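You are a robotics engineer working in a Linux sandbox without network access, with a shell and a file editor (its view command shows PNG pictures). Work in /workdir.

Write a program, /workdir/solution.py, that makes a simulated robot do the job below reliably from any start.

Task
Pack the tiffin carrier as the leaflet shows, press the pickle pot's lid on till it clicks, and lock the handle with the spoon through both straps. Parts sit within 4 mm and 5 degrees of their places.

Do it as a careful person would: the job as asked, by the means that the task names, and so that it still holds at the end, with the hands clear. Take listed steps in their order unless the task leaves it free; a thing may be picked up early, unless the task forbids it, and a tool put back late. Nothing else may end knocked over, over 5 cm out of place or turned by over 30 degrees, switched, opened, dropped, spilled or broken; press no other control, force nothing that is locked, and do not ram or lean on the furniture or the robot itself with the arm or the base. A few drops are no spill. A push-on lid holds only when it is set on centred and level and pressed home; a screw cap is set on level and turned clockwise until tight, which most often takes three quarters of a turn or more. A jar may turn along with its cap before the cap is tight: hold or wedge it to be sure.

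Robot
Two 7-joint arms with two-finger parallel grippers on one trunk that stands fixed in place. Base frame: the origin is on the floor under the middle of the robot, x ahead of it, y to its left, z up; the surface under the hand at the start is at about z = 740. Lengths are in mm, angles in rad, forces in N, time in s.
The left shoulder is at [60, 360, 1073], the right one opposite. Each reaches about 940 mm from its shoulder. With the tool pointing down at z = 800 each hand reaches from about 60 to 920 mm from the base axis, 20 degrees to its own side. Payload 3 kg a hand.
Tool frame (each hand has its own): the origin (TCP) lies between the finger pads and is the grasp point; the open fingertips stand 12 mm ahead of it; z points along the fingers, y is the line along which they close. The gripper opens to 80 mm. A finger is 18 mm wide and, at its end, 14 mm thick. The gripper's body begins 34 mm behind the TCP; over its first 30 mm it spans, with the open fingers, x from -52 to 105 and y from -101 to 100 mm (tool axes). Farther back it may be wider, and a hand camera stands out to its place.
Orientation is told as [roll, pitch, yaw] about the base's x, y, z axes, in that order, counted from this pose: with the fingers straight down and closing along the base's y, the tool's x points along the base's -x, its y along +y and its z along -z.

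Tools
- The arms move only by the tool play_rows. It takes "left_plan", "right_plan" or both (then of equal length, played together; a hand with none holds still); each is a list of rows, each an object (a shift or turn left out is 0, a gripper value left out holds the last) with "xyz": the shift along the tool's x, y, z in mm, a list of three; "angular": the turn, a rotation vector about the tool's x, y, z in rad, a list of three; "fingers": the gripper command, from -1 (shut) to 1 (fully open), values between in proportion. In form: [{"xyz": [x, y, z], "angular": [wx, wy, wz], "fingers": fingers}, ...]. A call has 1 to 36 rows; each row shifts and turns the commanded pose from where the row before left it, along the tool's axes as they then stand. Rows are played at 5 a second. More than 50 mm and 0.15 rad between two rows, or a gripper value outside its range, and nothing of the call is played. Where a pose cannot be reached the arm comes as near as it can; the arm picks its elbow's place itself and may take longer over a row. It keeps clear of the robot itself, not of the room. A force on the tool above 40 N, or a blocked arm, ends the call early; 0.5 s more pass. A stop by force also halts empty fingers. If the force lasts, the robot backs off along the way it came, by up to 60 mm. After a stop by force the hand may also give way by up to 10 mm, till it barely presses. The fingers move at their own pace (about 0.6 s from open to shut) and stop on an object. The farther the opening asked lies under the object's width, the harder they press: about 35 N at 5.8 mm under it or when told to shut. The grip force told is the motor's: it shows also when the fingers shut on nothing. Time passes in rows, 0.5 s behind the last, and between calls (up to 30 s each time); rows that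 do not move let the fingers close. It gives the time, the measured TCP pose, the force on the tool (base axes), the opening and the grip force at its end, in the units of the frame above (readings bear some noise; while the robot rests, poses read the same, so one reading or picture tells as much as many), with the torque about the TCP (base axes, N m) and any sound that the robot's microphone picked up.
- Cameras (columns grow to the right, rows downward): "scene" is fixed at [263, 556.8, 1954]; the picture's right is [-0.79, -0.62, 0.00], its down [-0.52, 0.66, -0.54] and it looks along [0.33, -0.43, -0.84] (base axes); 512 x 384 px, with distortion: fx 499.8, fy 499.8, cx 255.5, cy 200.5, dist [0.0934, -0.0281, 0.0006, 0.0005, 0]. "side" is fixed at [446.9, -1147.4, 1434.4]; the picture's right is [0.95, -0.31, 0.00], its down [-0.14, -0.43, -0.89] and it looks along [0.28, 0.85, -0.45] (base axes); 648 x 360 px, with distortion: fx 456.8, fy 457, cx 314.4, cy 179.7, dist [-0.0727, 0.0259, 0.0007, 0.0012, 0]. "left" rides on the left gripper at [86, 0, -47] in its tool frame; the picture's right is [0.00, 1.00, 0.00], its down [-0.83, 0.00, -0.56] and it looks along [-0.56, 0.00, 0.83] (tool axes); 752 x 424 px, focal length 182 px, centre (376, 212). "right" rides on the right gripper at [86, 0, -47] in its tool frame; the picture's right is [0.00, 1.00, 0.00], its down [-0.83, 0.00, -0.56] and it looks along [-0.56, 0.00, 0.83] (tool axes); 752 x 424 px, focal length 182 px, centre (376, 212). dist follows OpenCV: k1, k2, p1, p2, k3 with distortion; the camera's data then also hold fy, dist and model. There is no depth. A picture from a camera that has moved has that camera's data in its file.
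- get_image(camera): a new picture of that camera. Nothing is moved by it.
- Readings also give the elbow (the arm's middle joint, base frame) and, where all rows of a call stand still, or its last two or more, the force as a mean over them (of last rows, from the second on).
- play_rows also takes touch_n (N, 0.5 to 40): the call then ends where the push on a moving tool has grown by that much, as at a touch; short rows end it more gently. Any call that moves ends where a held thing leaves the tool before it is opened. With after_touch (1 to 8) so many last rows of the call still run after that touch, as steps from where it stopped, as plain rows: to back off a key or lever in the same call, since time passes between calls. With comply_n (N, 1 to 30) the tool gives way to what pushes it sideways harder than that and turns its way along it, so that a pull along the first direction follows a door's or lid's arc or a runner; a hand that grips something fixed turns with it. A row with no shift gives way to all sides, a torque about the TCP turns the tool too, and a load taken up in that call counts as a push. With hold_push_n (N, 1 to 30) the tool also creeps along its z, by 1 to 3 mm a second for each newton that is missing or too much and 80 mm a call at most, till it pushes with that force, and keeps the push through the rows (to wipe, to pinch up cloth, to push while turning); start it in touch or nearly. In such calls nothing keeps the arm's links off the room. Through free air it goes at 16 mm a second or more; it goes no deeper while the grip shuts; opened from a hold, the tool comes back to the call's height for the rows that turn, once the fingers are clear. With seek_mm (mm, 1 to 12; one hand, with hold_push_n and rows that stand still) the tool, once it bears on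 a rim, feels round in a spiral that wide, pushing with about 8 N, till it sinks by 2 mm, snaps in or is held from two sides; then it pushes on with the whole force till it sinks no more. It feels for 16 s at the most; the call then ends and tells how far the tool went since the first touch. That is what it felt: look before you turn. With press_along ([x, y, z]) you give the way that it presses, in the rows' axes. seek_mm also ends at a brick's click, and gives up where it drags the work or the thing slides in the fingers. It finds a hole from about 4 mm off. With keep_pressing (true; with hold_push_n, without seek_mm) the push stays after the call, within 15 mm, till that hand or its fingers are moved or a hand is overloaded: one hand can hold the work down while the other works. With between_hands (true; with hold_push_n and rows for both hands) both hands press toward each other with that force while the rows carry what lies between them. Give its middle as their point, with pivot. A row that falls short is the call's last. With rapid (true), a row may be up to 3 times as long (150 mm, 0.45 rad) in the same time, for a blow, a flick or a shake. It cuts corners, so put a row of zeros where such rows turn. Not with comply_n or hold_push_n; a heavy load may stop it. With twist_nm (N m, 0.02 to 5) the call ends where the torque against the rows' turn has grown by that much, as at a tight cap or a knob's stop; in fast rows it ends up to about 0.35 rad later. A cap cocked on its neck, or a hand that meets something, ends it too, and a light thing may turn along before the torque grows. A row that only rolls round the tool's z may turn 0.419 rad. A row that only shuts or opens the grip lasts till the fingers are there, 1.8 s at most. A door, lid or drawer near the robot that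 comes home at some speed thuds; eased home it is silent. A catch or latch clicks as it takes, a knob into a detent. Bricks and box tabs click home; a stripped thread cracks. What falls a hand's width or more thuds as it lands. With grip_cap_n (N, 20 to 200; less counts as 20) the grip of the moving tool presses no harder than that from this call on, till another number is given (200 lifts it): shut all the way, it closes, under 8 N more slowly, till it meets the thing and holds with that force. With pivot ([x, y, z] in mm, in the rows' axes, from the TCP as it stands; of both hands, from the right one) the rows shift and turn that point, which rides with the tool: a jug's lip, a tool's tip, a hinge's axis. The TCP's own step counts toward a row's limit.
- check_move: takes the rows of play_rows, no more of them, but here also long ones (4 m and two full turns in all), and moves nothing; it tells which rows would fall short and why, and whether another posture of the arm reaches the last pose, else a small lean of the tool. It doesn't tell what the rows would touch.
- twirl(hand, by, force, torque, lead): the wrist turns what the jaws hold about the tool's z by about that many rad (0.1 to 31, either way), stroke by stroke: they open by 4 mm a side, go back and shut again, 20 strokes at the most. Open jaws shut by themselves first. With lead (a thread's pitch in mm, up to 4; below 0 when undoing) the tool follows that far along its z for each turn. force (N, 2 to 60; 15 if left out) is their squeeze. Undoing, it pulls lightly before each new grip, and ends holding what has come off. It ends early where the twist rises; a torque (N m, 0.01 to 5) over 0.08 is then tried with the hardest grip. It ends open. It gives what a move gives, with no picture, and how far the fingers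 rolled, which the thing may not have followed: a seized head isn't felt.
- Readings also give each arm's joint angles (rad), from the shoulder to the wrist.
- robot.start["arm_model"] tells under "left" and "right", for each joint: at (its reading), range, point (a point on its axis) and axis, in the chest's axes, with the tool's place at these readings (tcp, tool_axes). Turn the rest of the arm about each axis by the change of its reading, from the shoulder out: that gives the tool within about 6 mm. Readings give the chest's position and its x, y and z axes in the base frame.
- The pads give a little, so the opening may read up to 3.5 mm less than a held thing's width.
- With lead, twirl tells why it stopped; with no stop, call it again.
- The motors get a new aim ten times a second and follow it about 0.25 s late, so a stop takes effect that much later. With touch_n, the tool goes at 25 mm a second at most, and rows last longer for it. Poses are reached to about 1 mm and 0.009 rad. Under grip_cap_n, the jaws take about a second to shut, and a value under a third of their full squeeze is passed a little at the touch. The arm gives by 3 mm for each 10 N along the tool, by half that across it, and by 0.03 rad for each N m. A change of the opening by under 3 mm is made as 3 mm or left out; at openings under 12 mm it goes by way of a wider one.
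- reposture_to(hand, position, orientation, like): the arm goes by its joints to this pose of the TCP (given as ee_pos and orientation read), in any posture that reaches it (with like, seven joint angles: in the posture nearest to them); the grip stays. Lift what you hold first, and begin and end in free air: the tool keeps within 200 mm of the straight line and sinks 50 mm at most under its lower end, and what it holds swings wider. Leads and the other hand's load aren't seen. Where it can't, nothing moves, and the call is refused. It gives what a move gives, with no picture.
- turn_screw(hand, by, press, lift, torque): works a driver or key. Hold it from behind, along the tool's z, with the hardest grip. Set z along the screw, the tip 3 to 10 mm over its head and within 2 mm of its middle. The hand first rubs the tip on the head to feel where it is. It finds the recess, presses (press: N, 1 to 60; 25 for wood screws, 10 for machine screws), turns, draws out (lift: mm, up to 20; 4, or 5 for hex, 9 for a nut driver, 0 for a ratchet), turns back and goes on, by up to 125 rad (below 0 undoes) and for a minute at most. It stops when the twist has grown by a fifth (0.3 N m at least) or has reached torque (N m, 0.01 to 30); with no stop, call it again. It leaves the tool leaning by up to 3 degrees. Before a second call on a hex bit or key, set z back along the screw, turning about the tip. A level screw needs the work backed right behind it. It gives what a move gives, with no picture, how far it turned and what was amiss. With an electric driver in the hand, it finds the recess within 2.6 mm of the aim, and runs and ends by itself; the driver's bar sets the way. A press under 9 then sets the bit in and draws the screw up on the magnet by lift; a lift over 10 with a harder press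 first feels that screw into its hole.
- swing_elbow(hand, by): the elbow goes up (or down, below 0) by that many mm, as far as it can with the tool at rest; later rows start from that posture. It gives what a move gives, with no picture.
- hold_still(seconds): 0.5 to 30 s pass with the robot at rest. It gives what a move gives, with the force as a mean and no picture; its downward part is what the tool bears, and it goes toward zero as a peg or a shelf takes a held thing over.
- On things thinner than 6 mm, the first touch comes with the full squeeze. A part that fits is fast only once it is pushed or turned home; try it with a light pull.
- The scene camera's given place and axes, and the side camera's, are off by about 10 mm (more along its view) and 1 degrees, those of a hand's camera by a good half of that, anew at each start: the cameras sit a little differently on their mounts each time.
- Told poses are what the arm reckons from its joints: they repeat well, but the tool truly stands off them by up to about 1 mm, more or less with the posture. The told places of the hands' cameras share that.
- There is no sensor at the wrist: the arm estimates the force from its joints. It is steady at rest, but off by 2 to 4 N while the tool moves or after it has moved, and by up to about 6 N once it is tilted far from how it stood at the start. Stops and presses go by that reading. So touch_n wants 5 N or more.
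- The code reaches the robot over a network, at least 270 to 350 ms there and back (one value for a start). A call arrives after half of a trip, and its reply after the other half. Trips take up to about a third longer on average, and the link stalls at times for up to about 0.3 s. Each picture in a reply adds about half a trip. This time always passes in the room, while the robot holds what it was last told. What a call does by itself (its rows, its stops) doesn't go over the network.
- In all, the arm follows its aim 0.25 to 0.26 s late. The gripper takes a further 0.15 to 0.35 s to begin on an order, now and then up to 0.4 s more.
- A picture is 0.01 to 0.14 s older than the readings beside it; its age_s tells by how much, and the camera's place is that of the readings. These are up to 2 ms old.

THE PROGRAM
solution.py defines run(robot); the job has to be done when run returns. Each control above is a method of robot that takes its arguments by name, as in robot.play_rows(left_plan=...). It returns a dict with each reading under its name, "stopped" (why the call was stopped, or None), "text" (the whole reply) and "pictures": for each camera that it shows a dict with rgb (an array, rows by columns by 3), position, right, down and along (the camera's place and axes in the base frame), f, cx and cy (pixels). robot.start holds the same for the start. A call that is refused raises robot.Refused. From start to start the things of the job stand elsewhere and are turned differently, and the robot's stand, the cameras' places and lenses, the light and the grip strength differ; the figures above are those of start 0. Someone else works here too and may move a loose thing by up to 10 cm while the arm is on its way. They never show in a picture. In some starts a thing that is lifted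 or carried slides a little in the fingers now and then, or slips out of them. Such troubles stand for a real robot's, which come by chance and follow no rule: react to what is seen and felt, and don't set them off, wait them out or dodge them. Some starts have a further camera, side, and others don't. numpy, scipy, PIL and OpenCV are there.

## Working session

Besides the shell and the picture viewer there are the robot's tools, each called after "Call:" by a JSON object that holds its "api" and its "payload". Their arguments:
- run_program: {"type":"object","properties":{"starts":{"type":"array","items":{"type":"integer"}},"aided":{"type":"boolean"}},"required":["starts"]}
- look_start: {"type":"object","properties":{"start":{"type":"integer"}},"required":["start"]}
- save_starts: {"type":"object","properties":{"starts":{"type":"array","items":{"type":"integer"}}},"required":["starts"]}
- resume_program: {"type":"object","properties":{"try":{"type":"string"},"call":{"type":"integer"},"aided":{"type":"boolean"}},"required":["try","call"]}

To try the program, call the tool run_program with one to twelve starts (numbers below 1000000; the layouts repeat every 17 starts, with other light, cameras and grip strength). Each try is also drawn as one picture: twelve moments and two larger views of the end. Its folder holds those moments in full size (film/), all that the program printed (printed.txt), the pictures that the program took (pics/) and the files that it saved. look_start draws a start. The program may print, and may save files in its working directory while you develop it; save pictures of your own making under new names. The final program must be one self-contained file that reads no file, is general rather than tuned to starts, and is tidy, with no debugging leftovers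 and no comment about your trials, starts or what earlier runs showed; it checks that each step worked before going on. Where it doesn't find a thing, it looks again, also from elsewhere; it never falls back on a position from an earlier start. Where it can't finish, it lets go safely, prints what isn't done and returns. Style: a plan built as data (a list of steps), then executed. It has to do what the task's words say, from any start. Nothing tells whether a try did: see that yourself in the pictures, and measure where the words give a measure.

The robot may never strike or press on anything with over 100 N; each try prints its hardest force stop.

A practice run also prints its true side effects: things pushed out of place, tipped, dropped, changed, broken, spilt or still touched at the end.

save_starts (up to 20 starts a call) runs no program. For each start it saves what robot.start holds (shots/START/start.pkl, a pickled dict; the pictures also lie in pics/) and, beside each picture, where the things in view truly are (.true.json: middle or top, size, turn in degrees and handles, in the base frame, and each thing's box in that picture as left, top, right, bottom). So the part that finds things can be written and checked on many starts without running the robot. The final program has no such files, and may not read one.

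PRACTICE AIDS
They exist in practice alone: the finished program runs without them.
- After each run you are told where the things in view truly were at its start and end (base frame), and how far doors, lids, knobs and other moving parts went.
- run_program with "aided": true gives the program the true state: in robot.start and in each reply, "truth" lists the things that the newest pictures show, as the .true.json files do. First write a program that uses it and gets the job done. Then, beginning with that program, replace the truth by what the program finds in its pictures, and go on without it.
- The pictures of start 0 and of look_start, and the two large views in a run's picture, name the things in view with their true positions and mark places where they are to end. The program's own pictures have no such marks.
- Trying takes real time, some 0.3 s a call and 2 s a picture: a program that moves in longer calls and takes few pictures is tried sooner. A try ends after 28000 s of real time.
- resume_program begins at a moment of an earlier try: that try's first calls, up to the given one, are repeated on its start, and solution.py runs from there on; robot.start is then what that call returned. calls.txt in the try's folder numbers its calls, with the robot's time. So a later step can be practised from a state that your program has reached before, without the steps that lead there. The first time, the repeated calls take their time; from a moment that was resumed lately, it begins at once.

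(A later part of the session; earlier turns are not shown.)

```bash
cd /workdir && cat src/60_packer.py src/70_plan.py
```

```text
# ---------------------------------------------------------------- the work

TABLE = 740.0
WORK_AREA = (450, -750), (1150, 750)
OVERHEAD = 250.0
# x, y, z, yaw and lean of the left tool for the first views; the right one mirrors them.
SURVEY = [(600, 200, 1080, 0, 0), (700, 250, 1020, -60, 0), (650, 100, 1030, 0, -20),
          (640, 230, 1020, 60, 0), (560, 300, 1020, 0, 20), (690, 200, 1030, -90, -20)]
ATTEMPTS = 7


def seated(seat, place):
    off = inverse(seat) @ place
    return norm(off[:2, 3]) < 3.5 and abs(off[2, 3]) < 3.5 and tilt_of(off) < rad(3.5)


class Packer:
    """The robot at work: what it knows of the table, what it holds and what it can do."""

    def __init__(self, robot):
        self.arms = [Arm(robot, "left"), Arm(robot, "right")]
        self.layout = Layout(TABLE)
        self.load = None        # the transfer under way
        self.astray = []        # parts that are not where the layout has them

    # Moving.

    def go(self, arm, target):
        """Move an arm through the room."""
        if self.load:
            part, held = self.load.part, inverse(self.load.grip)
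            poses = way(arm, target, self.layout, [part], load_balls(part, held) if arm is self.load.arm else NOTHING)
        else:
            poses = way(arm, target, self.layout)
        self.expect_free(arm.play(poses))

    @staticmethod
    def expect_free(stopped):
        if stopped:
            raise Trouble(f"a move ended early ({stopped})")

    def park(self, arm):
        if gap(arm.aim, arm.home)[0] > 20:
            self.go(arm, arm.home)

    def other(self, arm):
        return self.arms[arm is self.arms[0]]

    def rise(self, arm, height):
        """Straight up, till the TCP is this high over the table."""
        self.expect_free(arm.move(within_reach(arm, raised(arm.aim, self.layout.table + height), 2), pace=STEADY))

    # Finding things.

    def calibrate(self, arm):
        """Views of the table, from which the arm also learns how its camera sits."""
        self.park(self.other(arm))
        views = []
        for shift in (0, 50):
            for x, y, z, yaw, lean in SURVEY:
                self.go(arm, tool_pose((x - shift, arm.side * (y + shift), z), arm.side * rad(yaw), rad(lean)))
                views.append(arm.look())
            mount = calibrate_mount(views)
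            if mount is not None:
                arm.mount = mount
                return views
        raise Trouble(f"the views of the {arm.name} camera disagree")

    def views_of(self, x, y):
        """Views of a point of the table from three sides."""
        point = np.array([x, y, self.layout.table])
        arm = min(self.arms, key=lambda arm: norm(arm.shoulder - point))
        self.park(self.other(arm))
        away, views = point - arm.shoulder, []
        for turn, elevation in ((0, 70), (-50, 55), (50, 55)):
            tool = look_pose(point, 330, np.arctan2(away[1], away[0]) + rad(turn), rad(elevation))
            self.go(arm, within_reach(arm, raised(tool, self.layout.table + OVERHEAD), 20))
            views.append(arm.look())
        return views

    def outline(self, part):
        return carrier_outline(self.layout.packed) if part is FRAME else part.outline

    def spot(self, part, chart):
        """Whether the chart shows the part.  If so, its place is noted."""
        height = self.layout.table + SPOON_OVER_REST * (part is SPOON)
        fit = detect(part, self.outline(part), chart, height)
        if fit:
            self.layout = self.layout.moved(part, upright((*fit.place[:2, 3], height), yaw_of(fit.place)))
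        return bool(fit)

    def search(self, part):
        """Look for a part round where it was last, then from other places all over the table."""
        if part in self.layout.places:
            last = self.layout.places[part]
            views = self.views_of(*last[:2, 3])
            if self.spot(part, Chart(views, last[:2, 3] - 230, last[:2, 3] + 230)) or self.spot_in_frame(part, views):
                return
        for x in (720, 860):
            views = [view for y in (450, 150, -150, -450) for view in self.views_of(x, y)]
            if self.spot(part, Chart(views, *WORK_AREA)):
                return
        raise Trouble(f"the {part.name} is not to be seen")

    def spot_in_frame(self, part, views):
        """Whether the views show the part at its seat, or nearly.  If so, that is noted."""
        if part is FRAME:
            return False
        seat = self.layout.seat(part)
        fit = self.locate(part, views, seat)
        if fit.share < 0.62:
            return False
        self.layout = self.layout.packing(part) if seated(seat, fit.place) else self.layout.moved(part, fit.place)
        return True

    def locate(self, part, views, guess):
        """The fit of a part that may lie askew, leaving out what the straps hide."""
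        if self.layout.in_frame(part, guess):
            straps = [carry(self.layout.places[FRAME], cloud) for cloud in FRAME.body()[1:]]
            views = [view.past([carry(inverse(view.tool), strap) for strap in straps]) for view in views]
        return fit_pose(part.outline, views, guess, (3, 3, 4, 0.08, 0.08, 0 if part.turns == ROUND else 0.08))

    def lost(self, part, why):
        if part not in self.astray:
            self.astray.append(part)
        return Trouble(f"the {part.name} {why}")

    # Taking and carrying.

    def take(self, move):
        """Close in on a part, looking again at each height, and lift it a little."""
        arm, part, place, views = move.arm, move.part, move.source, []
        play = (6, 6, 2, *[0.04 * self.layout.in_frame(part, place)] * 2, 0 if part.turns == ROUND else 0.08)
        self.park(self.other(arm))
        arm.play([arm.aim], part.gape)
        for height in (110, 45, 0):
            tool = shifted(place @ move.grip, height * Z)
            if not views:
                self.go(arm, within_reach(arm, tool))
            elif arm.move(tool, pace=STEADY if height else SLOW, **{} if height else {"touch_n": 8}):
                if gap(arm.tool, tool)[0] > 4:
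                    raise self.lost(part, "could not be reached")
            views.append(arm.look())
            fit = fit_pose(part.outline, views, place, play)
            if displacement(part, fit.place, place) > 12 or not confirms(views[-1], part.outline, fit.place):
                raise self.lost(part, "is not where it was")
            place = pose((*fit.place[:2, 3], place[2, 3]), fit.place[:3, :3])
        self.layout = self.layout.moved(part, place)
        arm.set_opening(0)
        self.load = replace(move, source=place)
        self.expect_held()
        self.expect_free(arm.move(shifted(arm.aim, 14 * Z), pace=SLOW))
        self.measure_grip()

    def holding(self):
        arm, width = self.load.arm, self.load.part.width
        return 0.5 * width < arm.opening < width + 4 and arm.squeeze > 8

    def expect_held(self):
        if not self.holding():
            raise Trouble(f"the {self.load.part.name} is not in the fingers")

    def measure_grip(self, noise=0.0):
        """Look how the load lies in the fingers.

        Returns the view and whether the load has moved by more than the noise; only then is its grip changed.
        """
        load = self.load
        self.expect_held()
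        view, held, slid = load.arm.look(), inverse(load.grip), False
        if load.part is not SPOON:
            fit = held_pose(load.part, view, held)
            if fit.share < 0.3:
                raise Trouble(f"the {load.part.name} hangs askew in the fingers")
            slid = displacement(load.part, fit.place, held) > noise
            if slid:
                held, load.grip = fit.place, inverse(fit.place)
        return view.past([carry(held, cloud) for cloud in load.part.body()]), slid

    def bring(self, place, pace=SLOW):
        """Move the load straight to a pose.  Returns whether it met something on the way."""
        stopped = self.load.arm.move(place @ self.load.grip, pace=pace, touch_n=6.5)
        self.expect_held()
        return bool(stopped)

    def let_go(self, target):
        """Lower the load till it stands, open the fingers and withdraw them.  Returns where it is seen to be."""
        arm, part = self.load.arm, self.load.part
        self.bring(shifted(target, -7 * Z), CREEP)
        arm.set_opening(part.gape)
        self.load = None
        self.layout = self.layout.moved(part, target)
        height, views = arm.aim[2, 3] - self.layout.table, []
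        for rise in (30, max(75, OVERHEAD - height) if self.layout.in_frame(part, target) else 75):
            self.rise(arm, height + rise)
            views.append(arm.look())
        fit = self.locate(part, views, target)
        if fit.share < 0.45:
            raise self.lost(part, "is not where it was set down")
        return fit.place

    def set_on_table(self, target):
        arm, part = self.load.arm, self.load.part
        self.go(arm, shifted(target, 14 * Z) @ self.load.grip)
        self.measure_grip()
        self.bring(shifted(target, 7 * Z))
        place = self.let_go(target)
        self.layout = self.layout.moved(part, upright((*place[:2, 3], target[2, 3]), yaw_of(place)))

    # Setting parts in.

    def gauge(self, views, target):
        """The load's seat as these views show it, from the frame or from the part that takes it."""
        layout, part = self.layout, self.load.part
        base = {POT: SALAD, POT_LID: POT}.get(part, FRAME)
        guess = shifted(layout.place(base), (target - layout.seat(part))[:3, 3])
        fit = fit_pose(self.outline(base), views, guess, (4, 4, 2, 0, 0, 0.04 * (base is FRAME)))
        if fit.share < 0.4 or norm((fit.place - guess)[:3, 3]) > 10:
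            raise self.lost(FRAME, "is not where it was")
        change = pose((*fit.place[:2, 3], guess[2, 3]), fit.place[:3, :3]) @ inverse(guess)
        if base is FRAME:
            self.layout = layout.moved(FRAME, change @ guess)
        return change @ target

    def line_up(self, target, clear):
        """Look into the frame from beside and from above, and hold the load over its seat.  Returns the seat."""
        arm = self.load.arm
        over = shifted(target, (clear + 6) * Z) @ self.load.grip
        off_axis = inverse(self.load.grip)[1, 3]
        side = np.sign(off_axis if abs(off_axis) > 20 else np.dot(over[:3, 1], (arm.aim - over)[:3, 3]) or 1)
        self.go(arm, within_reach(arm, over @ pose(70 * side * Y)))
        views = [self.measure_grip()[0]]
        for height in (clear + 6, clear):
            target = self.gauge(views, target)
            self.expect_free(arm.move(shifted(target, height * Z) @ self.load.grip, pace=STEADY))
            views.append(self.measure_grip(2.5)[0])
        return self.gauge(views, target)

    def lower(self, target, clear):
        """Let the load down between the straps, stage by stage.  Returns whether it met nothing."""
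        for height in [clear - depth for depth in (12, 28, 46, 66, 116) if clear - depth > 15] + [9]:
            if self.bring(shifted(target, height * Z)) or self.measure_grip(3.5)[1]:
                return False
        return True

    def set_in(self, target):
        """Bring the load over the frame, line it up and lower it into its seat."""
        arm, part = self.load.arm, self.load.part
        clear = self.layout.table + STRAP_TOP + 6 - target[2, 3]
        for _ in range(3):
            target = self.line_up(target, clear)
            height = arm.aim[2, 3] - self.layout.table
            if self.lower(target, clear):
                place = self.let_go(target)
                if not seated(target, place):
                    self.layout = self.layout.moved(part, place)
                    raise Trouble(f"the {part.name} is not seated")
                self.layout = self.layout.packing(part)
                return
            self.rise(arm, height + 6)
        raise Trouble(f"the {part.name} does not go in")

    # Threading the spoon.

    def watch(self, watcher, poses, frame):
        """Measure spoon and straps from the side.  Returns the frame's pose and the last view."""
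        holder, views = self.load.arm, []
        if gap(watcher.aim, poses[-1])[0] < gap(watcher.aim, poses[0])[0]:
            poses = poses[::-1]
        for tool in poses:
            self.go(watcher, tool)
            views.append(watcher.look())
        straps = fit_pose(top_outline, views, frame, (4, 4, 3, 0, 0, 0.04))
        if straps.share < 0.3:
            raise self.lost(FRAME, "is not where it was")
        tool = holder.look().tool
        spoon = fit_pose(SPOON.outline, views, tool @ inverse(self.load.grip), (3, 3, 3, 0.02, 0.06, 0.04))
        if spoon.share < 0.4:
            raise Trouble("the spoon hangs askew in the fingers")
        self.load.grip = inverse(spoon.place) @ tool
        return straps.place, views[-1]

    def thread(self, watcher, frame, view):
        """Push the spoon through both slots, as long as the straps stand still.  Returns whether it is through."""
        holder = self.load.arm

        def straps(view):
            return fit_pose(top_outline, [view], frame, (5, 0, 0, 0, 0, 0)).place

        at_rest = straps(view)
        for tip in (65, 56, 46, 20, -20, -55, -64, -74, -88):
            stopped = holder.move(spoon_pose(frame, tip) @ self.load.grip, pace=Pace(3, 0.01), touch_n=6.5)
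            self.expect_held()
            holder.look()
            if stopped or gap(at_rest, straps(watcher.look()))[0] > 2:
                holder.move(spoon_pose(frame, 80) @ self.load.grip, pace=SLOW)
                return False
        return True

    # The steps of the plan.

    def survey(self):
        views = [view for arm in self.arms for view in self.calibrate(arm)]
        chart = Chart(views, *WORK_AREA)
        self.spot(LEAFLET, chart)
        for part in [FRAME] + CONTENTS:
            if not self.spot(part, chart):
                self.search(part)
        spoon = self.layout.places[SPOON]
        self.layout.fixtures = [SPOON_REST.at(shifted(spoon, -SPOON_OVER_REST * Z))]
        footprints = np.vstack([solid.underside() for solid in self.layout.solids(LEAFLET)])
        self.layout.worktop = cv2.convexHull(footprints[:, :2].astype(np.float32))[:, 0]

    def place_frame(self):
        move = self.layout.frame_move(self.arms)
        if move:
            self.take(move)
            self.set_on_table(move.target)

    def pack(self, part):
        for _ in range(3):
            if part in self.layout.packed:
                return
            move = self.layout.next_transfer(self.arms, part)
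            if not move:
                break
            self.take(move)
            (self.set_in if self.layout.in_frame(part, move.target) else self.set_on_table)(move.target)
        if part not in self.layout.packed:
            raise Trouble(f"no arm can bring the {part.name} to its place")

    def press(self, part):
        """Press with both fingertips, harder and harder, till the lid clicks."""
        self.pack(part)
        if self.clicked():
            return
        options = []
        for arm, hold in itertools.product(self.arms, part.holds):
            grip = pose((0, 0, part.solids[0].top + FINGERTIP), hold.grip[:3, :3])
            place, cost = self.layout.stance(arm, part, grip, self.layout.seat(part))
            options.append((cost + 3 * hold.cost + gap(arm.aim, place @ grip)[0] / 100, arm, grip, place))
        _, arm, grip, place = min(options, key=lambda option: option[0])
        self.park(self.other(arm))
        views = []
        for height in (70, 25):
            self.go(arm, shifted(place @ grip, height * Z))
            arm.set_opening(14)
            views.append(arm.look())
            fit = fit_pose(part.outline, views, place, (4, 4, 2, 0, 0, 0))
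            if not confirms(views[-1], part.outline, fit.place):
                raise self.lost(FRAME, "is not where it was")
        tool = pose((*fit.place[:2, 3], place[2, 3]), place[:3, :3]) @ grip
        arm.move(shifted(tool, 7 * Z), pace=SLOW, touch_n=6.5)
        arm.move(shifted(tool, -6 * Z), pace=CREEP, touch_n=6.5)
        for force in (10, 15, 20, 25, 30, 30):
            if not self.clicked():
                arm.play([arm.aim] * 6, hold_push_n=force, press_along=(-Z @ tool[:3, :3]).tolist())
        arm.look()
        self.rise(arm, tool[2, 3] - self.layout.table + 45)
        if not self.clicked():
            self.layout = self.layout.moved(part, fit.place).unpacking(part)
            raise Trouble(f"the {part.name} does not click")

    def clicked(self):
        return any(sound in arm.sounds for arm in self.arms for sound in ("snap", "click"))

    def lock(self, part):
        """One hand threads the spoon through the straps while the other one's camera watches."""
        move = self.layout.next_transfer(self.arms, part)
        if not move:
            raise Trouble("no arm can bring the spoon to the straps")
        holder, watcher = move.arm, self.other(move.arm)
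        frame = move.target @ inverse(part.seat)
        self.take(move)
        self.go(holder, spoon_pose(frame, 120) @ self.load.grip)
        frame = self.gauge([self.measure_grip()[0]], move.target) @ inverse(part.seat)
        self.bring(spoon_pose(frame, 80))
        tools = np.array([spoon_pose(frame, tip) @ self.load.grip for tip in (80, -88)])
        poses = self.layout.watch_poses(watcher, frame, STRAP_AT, holder, tools)
        if len(poses) < 2:
            raise Trouble("the other hand has no room to watch the spoon")
        watcher.play([watcher.aim], 80)
        for _ in range(6):
            frame, view = self.watch(watcher, poses, frame)
            if displacement(part, holder.aim @ inverse(self.load.grip), spoon_pose(frame, 80)) > 1.5:
                self.bring(spoon_pose(frame, 80))
            elif self.thread(watcher, frame, view):
                break
        else:
            raise Trouble("the spoon does not go through the straps")
        holder.set_opening(part.gape)
        self.load = None
        self.layout = self.layout.packing(part)
        self.rise(holder, OVERHEAD)
        fit = fit_pose(part.outline, [watcher.look()], frame @ part.seat, (3, 1, 2, 0, 0.02, 0.01))
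        if fit.share < 0.3 or gap(fit.place, frame @ part.seat)[0] > 4:
            self.layout = self.layout.unpacking(part)
            raise self.lost(part, "is not in the straps")

    def withdraw(self):
        for arm in self.arms:
            self.park(arm)

    # After a trouble.

    def put_back(self):
        """Set the load down where it came from, or on the nearest free spot."""
        load = self.load
        places = [] if self.layout.in_frame(load.part, load.source) else [load.source]
        spots = self.layout.free_spots(load.part, 20, 30)[0]
        places += [upright(spot) for spot in spots[np.argsort(norm(spots - load.arm.aim[:3, 3]))]]
        for place in places:
            place, cost = self.layout.stance(load.arm, load.part, load.grip, place)
            if np.isfinite(cost):
                return self.set_on_table(place)
        raise Trouble(f"there is no room for the {load.part.name}")

    def recover(self):
        """Empty the hands, lift them clear and look for what has gone astray."""
        if self.load:
            arm, part = self.load.arm, self.load.part
            arm.play([arm.aim])
            if self.holding():
                self.park(self.other(arm))
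                self.put_back()
            else:
                below = arm.aim @ inverse(self.load.grip)
                self.layout = self.layout.moved(part, upright((*below[:2, 3], self.layout.table), yaw_of(below)))
                self.load = None
                self.astray.append(part)
                arm.set_opening(part.gape)
        for arm in self.arms:
            self.rise(arm, OVERHEAD)
        while self.astray:
            self.search(self.astray[0])
            self.astray.pop(0)

    def carry_out(self, step):
        """Try a step till it has worked.  Returns whether it has."""
        for attempt in range(ATTEMPTS):
            try:
                if attempt:
                    self.recover()
                step.action(self, *step.parts)
                return True
            except Trouble as trouble:
                print(f"Trying to {step.words}: {trouble}.")
        return False

    def give_up(self):
        """Let go of any load as safely as may be and take the hands away."""
        self.astray = []
        for action in (self.recover, self.withdraw):
            try:
                action()
            except Trouble as trouble:
                print(f"While leaving the work: {trouble}.")


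# ---------------------------------------------------------------- the plan

@dataclass
class Step:
    words: str
    action: callable
    parts: tuple = ()


PLAN = [
    Step("find the parts", Packer.survey),
    Step("stand the frame where both hands reach it", Packer.place_frame),
    Step("set the rice tin in the frame", Packer.pack, (RICE,)),
    Step("set the curry tin on the rice tin", Packer.pack, (CURRY,)),
    Step("set the salad tin on the curry tin", Packer.pack, (SALAD,)),
    Step("set the pickle pot in the salad tin", Packer.pack, (POT,)),
    Step("lay the pot's lid on the pot", Packer.pack, (POT_LID,)),
    Step("press the pot's lid on till it clicks", Packer.press, (POT_LID,)),
    Step("lay the tiffin lid on the salad tin", Packer.pack, (LID,)),
    Step("slip the handle over both straps", Packer.pack, (HANDLE,)),
    Step("lock the handle with the spoon", Packer.lock, (SPOON,)),
    Step("take the hands away", Packer.withdraw),
]


def run(robot):
    packer = Packer(robot)
    for number, step in enumerate(PLAN):
        if not packer.carry_out(step):
            packer.give_up()
            print("Not done: " + "; ".join(left.words for left in PLAN[number:]) + ".")
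            return
    print("The tiffin carrier is packed and locked.")
```

```bash
cd /workdir && cat src/45_finding.py src/50_planning.py src/55_ways.py
```

```text
# ---------------------------------------------------------------- finding things

CELL = 2.5


class Chart:
    """The edges in a set of views, drawn from above as they would lie at a given height."""

    def __init__(self, views, low, high):
        self.views = views
        xs, ys = (np.arange(a, b, CELL) for a, b in zip(low, high))
        self.grid = box_corners(xs, ys, (0,)).reshape(len(xs), len(ys), 3)
        self.free = [1 - view.cover().astype(np.float32) for view in views]
        self.slopes = {}

    def slope(self, layer, height):
        """The mean direction, along x and y, in which a layer grows brighter."""
        if (layer, height) not in self.slopes:
            total, weights = np.zeros((2,) + self.grid.shape[:2], np.float32), 0.05
            for view, free in zip(self.views, self.free):
                points = self.grid + height * Z
                uv = view.project(points)
                weight = (view.inside(uv) & (sample(free, uv) > 0.9)).astype(np.float32)
                weight = cv2.erode(weight, np.ones((5, 5))) * (300 / (norm(points - view.eye) + 100)) ** 2
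                flat = cv2.GaussianBlur(sample(view.layer(layer), uv), (0, 0), 0.7)
                slope = np.array(np.gradient(flat))
                total += weight * slope / (np.hypot(*slope) + 6)
                weights = weights + weight
            self.slopes[layer, height] = (total / weights).astype(np.float32)
        return self.slopes[layer, height]

    def likeness(self, outline, place):
        """For each cell, how well the edges agree with an outline at this height and turn."""
        kernels, total = {}, 0.0
        for edges in outline:
            edges = edges.at(place)
            cells = (edges.points[:, :2] / CELL).round().astype(int)
            for cell, height, outward in zip(cells, edges.points[:, 2], edges.outward):
                kernels.setdefault((edges.layer, 4 * round(height / 4)), []).append(
                    (*cell, *(-edges.contrast * edges.weight * outward[:2])))
            total += edges.weight * len(cells)
        score = np.zeros(self.grid.shape[:2], np.float32)
        for key, taps in kernels.items():
            taps = np.array(taps)
            size = int(np.abs(taps[:, :2]).max())
            for axis, slope in enumerate(self.slope(*key)):
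                kernel = np.zeros((2 * size + 1,) * 2, np.float32)
                np.add.at(kernel, tuple(taps[:, :2].astype(int).T + size), taps[:, 2 + axis])
                score += cv2.filter2D(slope, -1, kernel, borderType=cv2.BORDER_CONSTANT)
        return score / total

    def candidates(self, outline, yaws, height, count=5):
        """The likeliest upright poses of a thing whose origin lies at this height."""
        eyes = 150 * heading(np.pi / 4 + np.pi / 2 * np.arange(4)) + 500 * Z
        marks = [edges for eye in eyes for edges in merged(outline(eye)) if edges.contrast]
        scores = np.array([self.likeness(marks, upright(height * Z, yaw)) for yaw in yaws])
        best, found = scores.max(0), []
        for _ in range(count):
            cell = np.unravel_index(best.argmax(), best.shape)
            found.append(upright(self.grid[cell] + height * Z, yaws[scores[(slice(None), *cell)].argmax()]))
            best[norm(self.grid - self.grid[cell]) < 20] = -1
        return found


def nearest_views(views, point, count=5):
    seeing = [view for view in views if view.sees(point)]
    return sorted(seeing, key=lambda view: norm(view.eye - point))[:count]


def food_hue(views, place):
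    ring = carry(place, 38 * heading(np.linspace(0, 2 * np.pi, 24)) + 32 * Z)
    colours = np.vstack([sample(view.rgb, view.project(ring)[None])[0][view.sees(ring)] for view in views])
    red, green, blue = colours.astype(float).T
    return np.degrees(np.angle(np.sum(red + green * np.exp(2j * np.pi / 3) + blue * np.exp(-2j * np.pi / 3))))


def holds_its_food(part, views, place):
    if part.hue is None:
        return True
    hue = food_hue(views, place)
    return part is min(TINS, key=lambda tin: abs(wrap(tin.hue - hue, 360)))


def table_play(part):
    """How far a first guess of a part that stands on the table may be off."""
    return 6, 6, 2, 0, 0, 0 if part.turns == ROUND else 0.08


def detect(part, outline, chart, height):
    """The best fit of a part in a chart's views, or None.  The leaflet faces the robot; the rest lies any way."""
    spread = np.pi / 4 if part is LEAFLET else np.pi / part.turns
    yaws = [0.0] if part.turns == ROUND else np.arange(-spread, spread, rad(3))
    best = None
    for guess in chart.candidates(outline, yaws, height):
        views = nearest_views(chart.views, guess[:3, 3])
        if views:
            fit = fit_pose(outline, views, guess, table_play(part), (3, 2, 1.5))
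            if (fit.share > (best.share if best else 0.5) and fit.count > 30 and abs(fit.place[2, 3] - height) < 8
                    and holds_its_food(part, views, fit.place)):
                best = fit
    return best


def confirms(view, outline, place):
    """Whether a view shows this outline at this pose."""
    return fit_pose(outline, [view], place, (1, 1, 1, 0, 0, 0), (2, 1.5)).share > 0.45


def held_pose(part, view, before):
    """The fit of a held part in the tool's frame.  It may have slid along the pads or turned between them."""
    def fit(guess):
        return fit_pose(part.outline, [view.from_tool()], guess,
                        (1.5, 1.5, 1.5, 0.03, 0.03, 0 if part.turns == ROUND else 0.03))

    still = fit(before)
    if still.share > 0.8:
        return still
    slides = [fit(pose(shift, rotation(rad(turn) * Y)) @ before)
              for turn in (-21, -14, -7, 0, 7, 14, 21) for shift in (0 * Z, 6 * Z, 6 * X, -6 * X)]
    best = max(slides, key=lambda slide: slide.count)
    return best if best.count > 1.25 * still.count + 5 else still


def displacement(part, one, other):
    """By how much a part's farthest point lies apart in two poses."""
    points = np.vstack(part.body())
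    return norm(carry(one, points) - carry(other, points)).max()


# ---------------------------------------------------------------- room for the hands

def balls(radius, xs, ys, zs):
    centres = box_corners(xs, ys, zs)
    return np.column_stack([centres, np.full(len(centres), radius)])


HAND = np.vstack([balls(12, (-10, 10), np.linspace(-91, 91, 11), (-46, -70)),
                  balls(16, (-12, 12), np.linspace(-87, 87, 8), (-94,)),
                  balls(10, (-46,), (-8, 8), (-51, -68)),
                  balls(20, (92,), (0,), (-60,)), balls(9, (66,), (0,), (-72,)), balls(9, (46,), (0,), (-81,)),
                  balls(48, (0,), (0,), (-150, -200)), balls(25, (0,), (-68, 68), (-132,))])
NOTHING = np.zeros((0, 4))


def finger_balls(opening):
    half = opening / 2
    return np.vstack([balls(7, (-3, 3), (-half - y, half + y), (z,)) for y, z in ((7.3, 3.5), (11, -8), (19, -22))])


def placed(shape, tools):
    """Centres and radii of balls given in the tool's frame, for an array of tool poses."""
    centres = np.einsum("nij,kj->nki", tools[:, :3, :3], shape[:, :3]) + tools[:, None, :3, 3]
    return centres, shape[:, 3]


def arm_balls(arm, tools, more=NOTHING):
    """Balls that cover hand, wrist and forearm, and more that ride with the tool."""
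    centres, radii = placed(np.vstack([HAND, more]), tools)
    wrist = arm.wrist(tools)
    forearm = wrist[:, None] + np.array([0, 80, 160, 240])[:, None] * unit(arm.shoulder - wrist)[:, None]
    return np.concatenate([centres, forearm], 1), np.r_[radii, 68, 60, 55, 55]


def clearance(centres, radii, solids, table=-np.inf, ample=60.0):
    """For each pose, the least distance of its balls from the solids and the table."""
    least = np.minimum((centres[..., 2] - radii - table).min(1), ample)
    middles = centres.mean(0)
    spread = norm(centres - middles).max(0) + radii
    for solid in solids:
        near = (solid.distance(middles) - spread < ample) & (centres[..., 2].min(0) - radii < solid.summit + ample)
        if near.any():
            least = np.minimum(least, (solid.distance(centres[:, near]) - radii[near]).min(1))
    return least


def shortfall(margin, least, ample):
    """No cost with an ample margin, more the smaller it is, and no way under the least."""
    return np.where(margin < least, np.inf, 8 * (np.maximum(ample - margin, 0) / (ample - least)) ** 2)


def within_reach(arm, tool, spare=8.0):
    """The pose, drawn toward the shoulder as far as it must be."""
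    for _ in range(2):
        lack = max(spare - arm.spare_reach(tool), 0)
        tool = shifted(tool, lack * unit((arm.shoulder - arm.wrist(tool)) * (1, 1, 0)))
    return tool


def raised(place, height):
    return shifted(place, max(height - place[2, 3], 0) * Z)


def turned_copies(place, turns):
    return np.array([place @ upright((0, 0, 0), 2 * np.pi * k / turns) for k in range(turns)])


def stance_cost(arm, tools, opening, around, under, table, rise=0.0):
    """How awkward each of these tool poses is.

    The fingers may touch the solids under the hand, but not those around it.
    The arm must also reach the pose that lies rise higher.
    """
    higher = tools.copy()
    higher[:, 2, 3] += rise
    turn, turn_left = arm.wrist_turn(tools)
    cost = (shortfall(np.minimum(arm.spare_reach(tools), arm.spare_reach(higher)), 8, 45)
            + shortfall(turn_left, 0.3, 0.7) + 0.1 * turn ** 2)
    able = np.isfinite(cost)
    if able.any():
        room = np.minimum(clearance(*arm_balls(arm, tools[able]), around + under, table, 22),
                          clearance(*placed(finger_balls(opening), tools[able]), around, ample=22))
        cost[able] += shortfall(room, 4, 22)
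    return cost


def look_pose(point, distance, yaw, elevation):
    """The tool pose whose camera looks at a point along yaw, from that far and that high."""
    tool = tool_pose((0, 0, 0), yaw, np.pi / 2 - CAMERA_DIP - elevation)
    camera = tool @ NOMINAL_MOUNT
    return shifted(tool, point - distance * camera[:3, 2] - camera[:3, 3])


# ---------------------------------------------------------------- choosing arms, holds and places

RELAY_COST = 10.0


@dataclass
class Transfer:
    """How an arm takes a part from one pose to another."""
    part: Part
    arm: Arm
    grip: np.ndarray
    source: np.ndarray
    target: np.ndarray
    cost: float


@dataclass
class Layout:
    """Where things are: the loose parts, those in the frame, and what only stands in the way."""
    table: float
    places: dict = field(default_factory=dict)
    packed: tuple = ()
    fixtures: list = field(default_factory=list)
    worktop: np.ndarray = None

    def moved(self, part, place):
        return replace(self, places={**self.places, part: place})

    def packing(self, part):
        return replace(self, packed=self.packed + (part,))

    def unpacking(self, part):
        return replace(self, packed=tuple(other for other in self.packed if other is not part))

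    def seat(self, part):
        return self.places[FRAME] @ part.seat

    def place(self, part):
        return self.seat(part) if part in self.packed else self.places[part]

    def solids_of(self, parts):
        return [solid.at(self.place(part)) for part in parts for solid in part.solids]

    def solids(self, *but):
        return self.fixtures + self.solids_of(part for part in self.places if part not in but)

    def in_frame(self, part, place):
        return part is not FRAME and norm((place - self.places[FRAME])[:2, 3]) < 20

    def stance(self, arm, part, grip, place):
        """Of a part's poses that look alike, the one in which the arm holds it best, and the cost."""
        places, below, rise = turned_copies(place, part.turns), [], 30
        if self.in_frame(part, place):
            below = [other for other in self.packed if other.turns == ROUND and other is not part]
            rise = max(self.table + STRAP_TOP + 12 - place[2, 3], rise)
            if part is SPOON:
                places = turned_copies(self.places[FRAME], 2) @ part.seat
        under = self.solids_of(below) + [solid.at(place) for solid in part.solids]
        cost = stance_cost(arm, places @ grip, part.gape, self.solids(part, *below), under, self.table, rise)
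        return places[cost.argmin()], cost.min()

    def transfer(self, arms, part, target):
        """The best way to bring a part straight to a target, or None."""
        best = None
        for hold, arm in itertools.product(sorted(part.holds, key=lambda hold: hold.cost), arms):
            limit = best.cost if best else np.inf
            if hold.cost >= limit:
                break
            end, cost = self.stance(arm, part, hold.grip, target)
            if hold.cost + cost < limit:
                source, more = self.stance(arm, part, hold.grip, self.places[part])
                if hold.cost + cost + more < limit:
                    best = Transfer(part, arm, hold.grip, source, end, hold.cost + cost + more)
        return best

    def free_spots(self, part, margin, step):
        """Points of the worktop where the part would stand that far from everything else, and how far."""
        radius = max(norm(solid.underside()[:, :2]).max() for solid in part.solids)
        (x0, y0), (x1, y1) = self.worktop.min(0), self.worktop.max(0)
        spots = box_corners(np.arange(x0, x1, step), np.arange(y0, y1, step), (self.table,))
        spots = spots[[cv2.pointPolygonTest(self.worktop, (x, y), True) > radius for x, y, _ in spots]]
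        room = clearance(spots[:, None], np.array([radius]), self.solids(part))
        return spots[room > margin], room[room > margin]

    def relay(self, arms, part):
        """A transfer to a free spot from which the part can then be packed, or None."""
        spots, room = self.free_spots(part, 20, 30)
        here, frame = self.places[part][:3, 3], self.places[FRAME][:3, 3]
        packer = min(arms, key=lambda arm: norm(arm.shoulder - frame))
        taker = min(arms, key=lambda arm: norm(arm.shoulder - here))
        promise = (sum(np.maximum(norm((spots - arm.shoulder)[:, :2]) - 700, 0) for arm in (packer, taker))
                   + np.maximum(60 - room, 0) + np.maximum(220 - norm(spots - frame), 0) + 0.1 * norm(spots - here))
        best = None
        for spot in spots[np.argsort(promise)[:6]]:
            for yaw in (0,) if part.turns == ROUND else (0, np.pi / 2):
                place = upright(spot, yaw)
                first = self.transfer(arms, part, place)
                second = first and self.moved(part, place).transfer(arms, part, self.seat(part))
                if second and (best is None or first.cost + second.cost + RELAY_COST < best.cost):
                    best = replace(first, cost=first.cost + second.cost + RELAY_COST)
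        return best

    def next_transfer(self, arms, part):
        """The next move toward packing a part: to its seat, or to a spot from which that is easier."""
        direct = self.transfer(arms, part, self.seat(part))
        if part is SPOON or (direct and direct.cost < RELAY_COST + 2):
            return direct
        return min(filter(None, (direct, self.relay(arms, part))), key=lambda move: move.cost, default=None)

    def watch_poses(self, arm, frame, along, holder, holder_tools):
        """Tool poses, low to high, from which an arm sees the spoon's way while the other one holds it."""
        point = carry(frame, (along, 0, SLOT_LOW))
        yaw = yaw_of(frame) + np.pi / 2 * np.sign(np.dot(frame[:3, 1], point - arm.shoulder))
        others, other_radii = arm_balls(holder, holder_tools, finger_balls(SPOON.gape))
        solids = self.solids(SPOON) + [column(20, SLOT_HIGH, (140, 0), (130, 0, 0)).at(frame)]
        poses = []
        for elevation in rad(np.array([10, 27, 45])):
            options = list(itertools.product((165, 200, 240), rad(np.arange(-45, 46, 15))))
            tools = np.array([look_pose(point, distance, yaw + turn, elevation) for distance, turn in options])
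            cost = (stance_cost(arm, tools, 80, solids, [], self.table)
                    + [(distance - 165) / 20 + 8 * turn ** 2 for distance, turn in options])
            centres, radii = arm_balls(arm, tools, finger_balls(80))
            for best in np.argsort(cost)[:np.isfinite(cost).sum()]:
                apart = norm(centres[best][None, :, None] - others[:, None]) - radii[:, None] - other_radii
                if apart.min() > 35:
                    poses.append(tools[best])
                    break
        return poses

    def locking_cost(self, arms):
        move = self.transfer(arms, SPOON, self.seat(SPOON))
        if not move:
            return 1000
        watcher = arms[move.arm is arms[0]]
        tools = np.array([move.target @ pose(back * X) @ move.grip for back in (0, 170)])
        poses = self.watch_poses(watcher, move.target @ inverse(SPOON.seat), STRAP_AT, move.arm, tools)
        start = stance_cost(move.arm, tools[1:], SPOON.gape, self.solids(SPOON), [], self.table)[0]
        return 2 * move.cost + min(start, 500) + (500, 300, 15, 0)[len(poses)]

    def packing_cost(self, arms, limit=np.inf):
        """How awkward it is to pack what is left, with the frame where it stands."""
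        layout, total = self, 0.0
        for part in CONTENTS[:-1]:
            if part not in self.packed and total < limit:
                direct = layout.transfer(arms, part, layout.seat(part))
                if direct and direct.cost < RELAY_COST + 4:
                    total += direct.cost
                else:
                    total += min(direct.cost if direct else np.inf, RELAY_COST + 4 + layout.awkwardness(arms, part))
                layout = layout.packing(part)
        return total + layout.locking_cost(arms) if total < limit else total

    def awkwardness(self, arms, part):
        """The cost of taking a part up and of packing it, each in its own best way."""
        return sum(min(300, *(hold.cost + self.stance(arm, part, hold.grip, place)[1]
                              for hold in part.holds for arm in arms))
                   for place in (self.places[part], self.seat(part)))

    def frame_move(self, arms):
        """The transfer that brings the frame to where packing is easiest, or None if it may stay."""
        spots, room = self.free_spots(FRAME, 14, 10)
        bowl, across = carry(self.places[SPOON], BOWL_AT * X), self.places[SPOON][:3, 1]
        beside_bowl = spots - bowl - np.clip((spots - bowl) @ across, -90, 90)[:, None] * across
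        far = np.sort([norm((spots - arm.shoulder)[:, :2]) for arm in arms], 0)
        promise = (np.maximum(far[0] - 720, 0) + 0.5 * np.clip(far[1] - 740, 0, 120) + np.maximum(45 - room, 0)
                   + 3 * np.maximum(112 - norm(beside_bowl[:, :2]), 0)
                   + 0.05 * norm(spots - self.places[FRAME][:3, 3]))
        best, limit = None, self.packing_cost(arms) - RELAY_COST / 2
        for _ in range(min(14, len(spots))):
            spot = spots[promise.argmin()]
            promise = promise + 1000 * (norm(spots - spot) < 28)
            for yaw in rad(np.array([90, 70, 110])):
                move = self.transfer(arms, FRAME, upright(spot, yaw))
                if move:
                    cost = move.cost + self.moved(FRAME, move.target).packing_cost(arms, limit - move.cost)
                    if cost < limit:
                        best, limit = move, cost
        return best


# ---------------------------------------------------------------- ways through the room

def load_balls(part, held):
    """The underside of a part that has this pose in the tool's frame."""
    points = carry(held, np.vstack([solid.underside() for solid in part.solids]))
    return np.column_stack([points, np.zeros(len(points))])


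def lift_needed(centres, radii, solids, table, margins):
    """For each pose, how far it must rise for its balls to keep its margin."""
    reach = radii + margins[:, None]
    lift = (table + reach - centres[..., 2]).max(1)
    for solid in solids:
        beside, above = solid.offsets(centres)
        need = np.sqrt(np.maximum(reach ** 2 - np.maximum(beside, 0) ** 2, 0)) - above
        lift = np.maximum(lift, np.where(beside < reach, need, 0).max(1))
    return np.maximum(lift, 0)


def travelled(tools):
    """The level length of a way up to each of its poses; a turn counts as well."""
    steps = norm(np.diff(tools[:, :2, 3], axis=0)) + [70 * gap(a, b)[1] for a, b in zip(tools, tools[1:])]
    return np.r_[0, np.cumsum(steps)]


def over_things(arm, tools, shape, solids, table, slope):
    """A way's poses, each as low as the things below it and the steepest slope allow."""
    ends = tools[[0, -1], 2, 3]
    along = travelled(tools)
    margins = np.clip(5 + 0.3 * np.minimum(along, along[-1] - along), 5, 18)
    apart = np.abs(along[:, None] - along)
    tools = tools.copy()
    tools[:, 2, 3] = ends.min()
    for _ in range(3):
        heights = tools[:, 2, 3] + lift_needed(*arm_balls(arm, tools, shape), solids, table, margins)
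        heights = np.maximum(heights, np.maximum(ends[0] - slope * apart[0], ends[1] - slope * apart[-1]))
        if np.abs(heights - tools[:, 2, 3]).max() < 3:
            break
        tools[:, 2, 3] = (heights - slope * np.maximum(apart - 12, 0)).max(1)
        tools = np.array([within_reach(arm, tool, 4) for tool in tools])
    return tools


def paced(tools, pace):
    """Poses along a finely drawn way, one for each row."""
    steps = np.array([gap(a, b) for a, b in zip(tools, tools[1:])]) / (pace.shift, pace.turn)
    rows = np.r_[0, np.cumsum(np.maximum(steps.max(1), 1e-6))]
    marks = np.interp(easing(rows[-1]) * rows[-1], rows, np.arange(len(tools)))
    index = np.minimum(marks.astype(int), len(tools) - 2)
    return [between(tools[k], tools[k + 1], mark - k) for k, mark in zip(index, marks)]


def way(arm, target, layout, but=(), load=NOTHING):
    """Poses that lead to a target.  A load goes low, and round other things rather than over them."""
    start, fine = arm.aim, Pace(10, 0.08)
    shape = np.vstack([finger_balls(arm.opening), load])
    routes = [[start] + arm.leg(start, target, fine)]
    if len(load):
        sideways = np.cross(Z, unit((target - start)[:3, 3] * (1, 1, 0)))
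        share = np.linspace(0, 1, len(routes[0]))
        for bulge in (-150, -100, -50, 50, 100, 150):
            offsets = bulge * np.minimum(1, 3.5 * np.minimum(share, 1 - share))[:, None] * sideways
            routes.append([shifted(tool, offset) for tool, offset in zip(routes[0], offsets)])
    best, least = None, np.inf
    for route in routes:
        tools = over_things(arm, np.array(route), shape, layout.solids(*but), layout.table, 2.5 if len(load) else 0.8)
        cost = np.sum(np.diff(travelled(tools)) * (1 + (tools[1:, 2, 3] - tools[:, 2, 3].min()) / 20))
        if route is not routes[0]:
            middles = carry(tools[len(tools) // 2], load[:, :3]).mean(0)
            if cv2.pointPolygonTest(layout.worktop, tuple(middles[:2]), True) < 30:
                continue
        if cost < least:
            best, least = tools, cost
    pace = STEADY if len(load) else BRISK
    poses = arm.leg(start, best[0], pace) if gap(start, best[0])[0] > 1 else []
    poses += paced(best, pace)
    return poses + arm.leg(best[-1], target, pace) if gap(best[-1], target)[0] > 0.1 else poses
```

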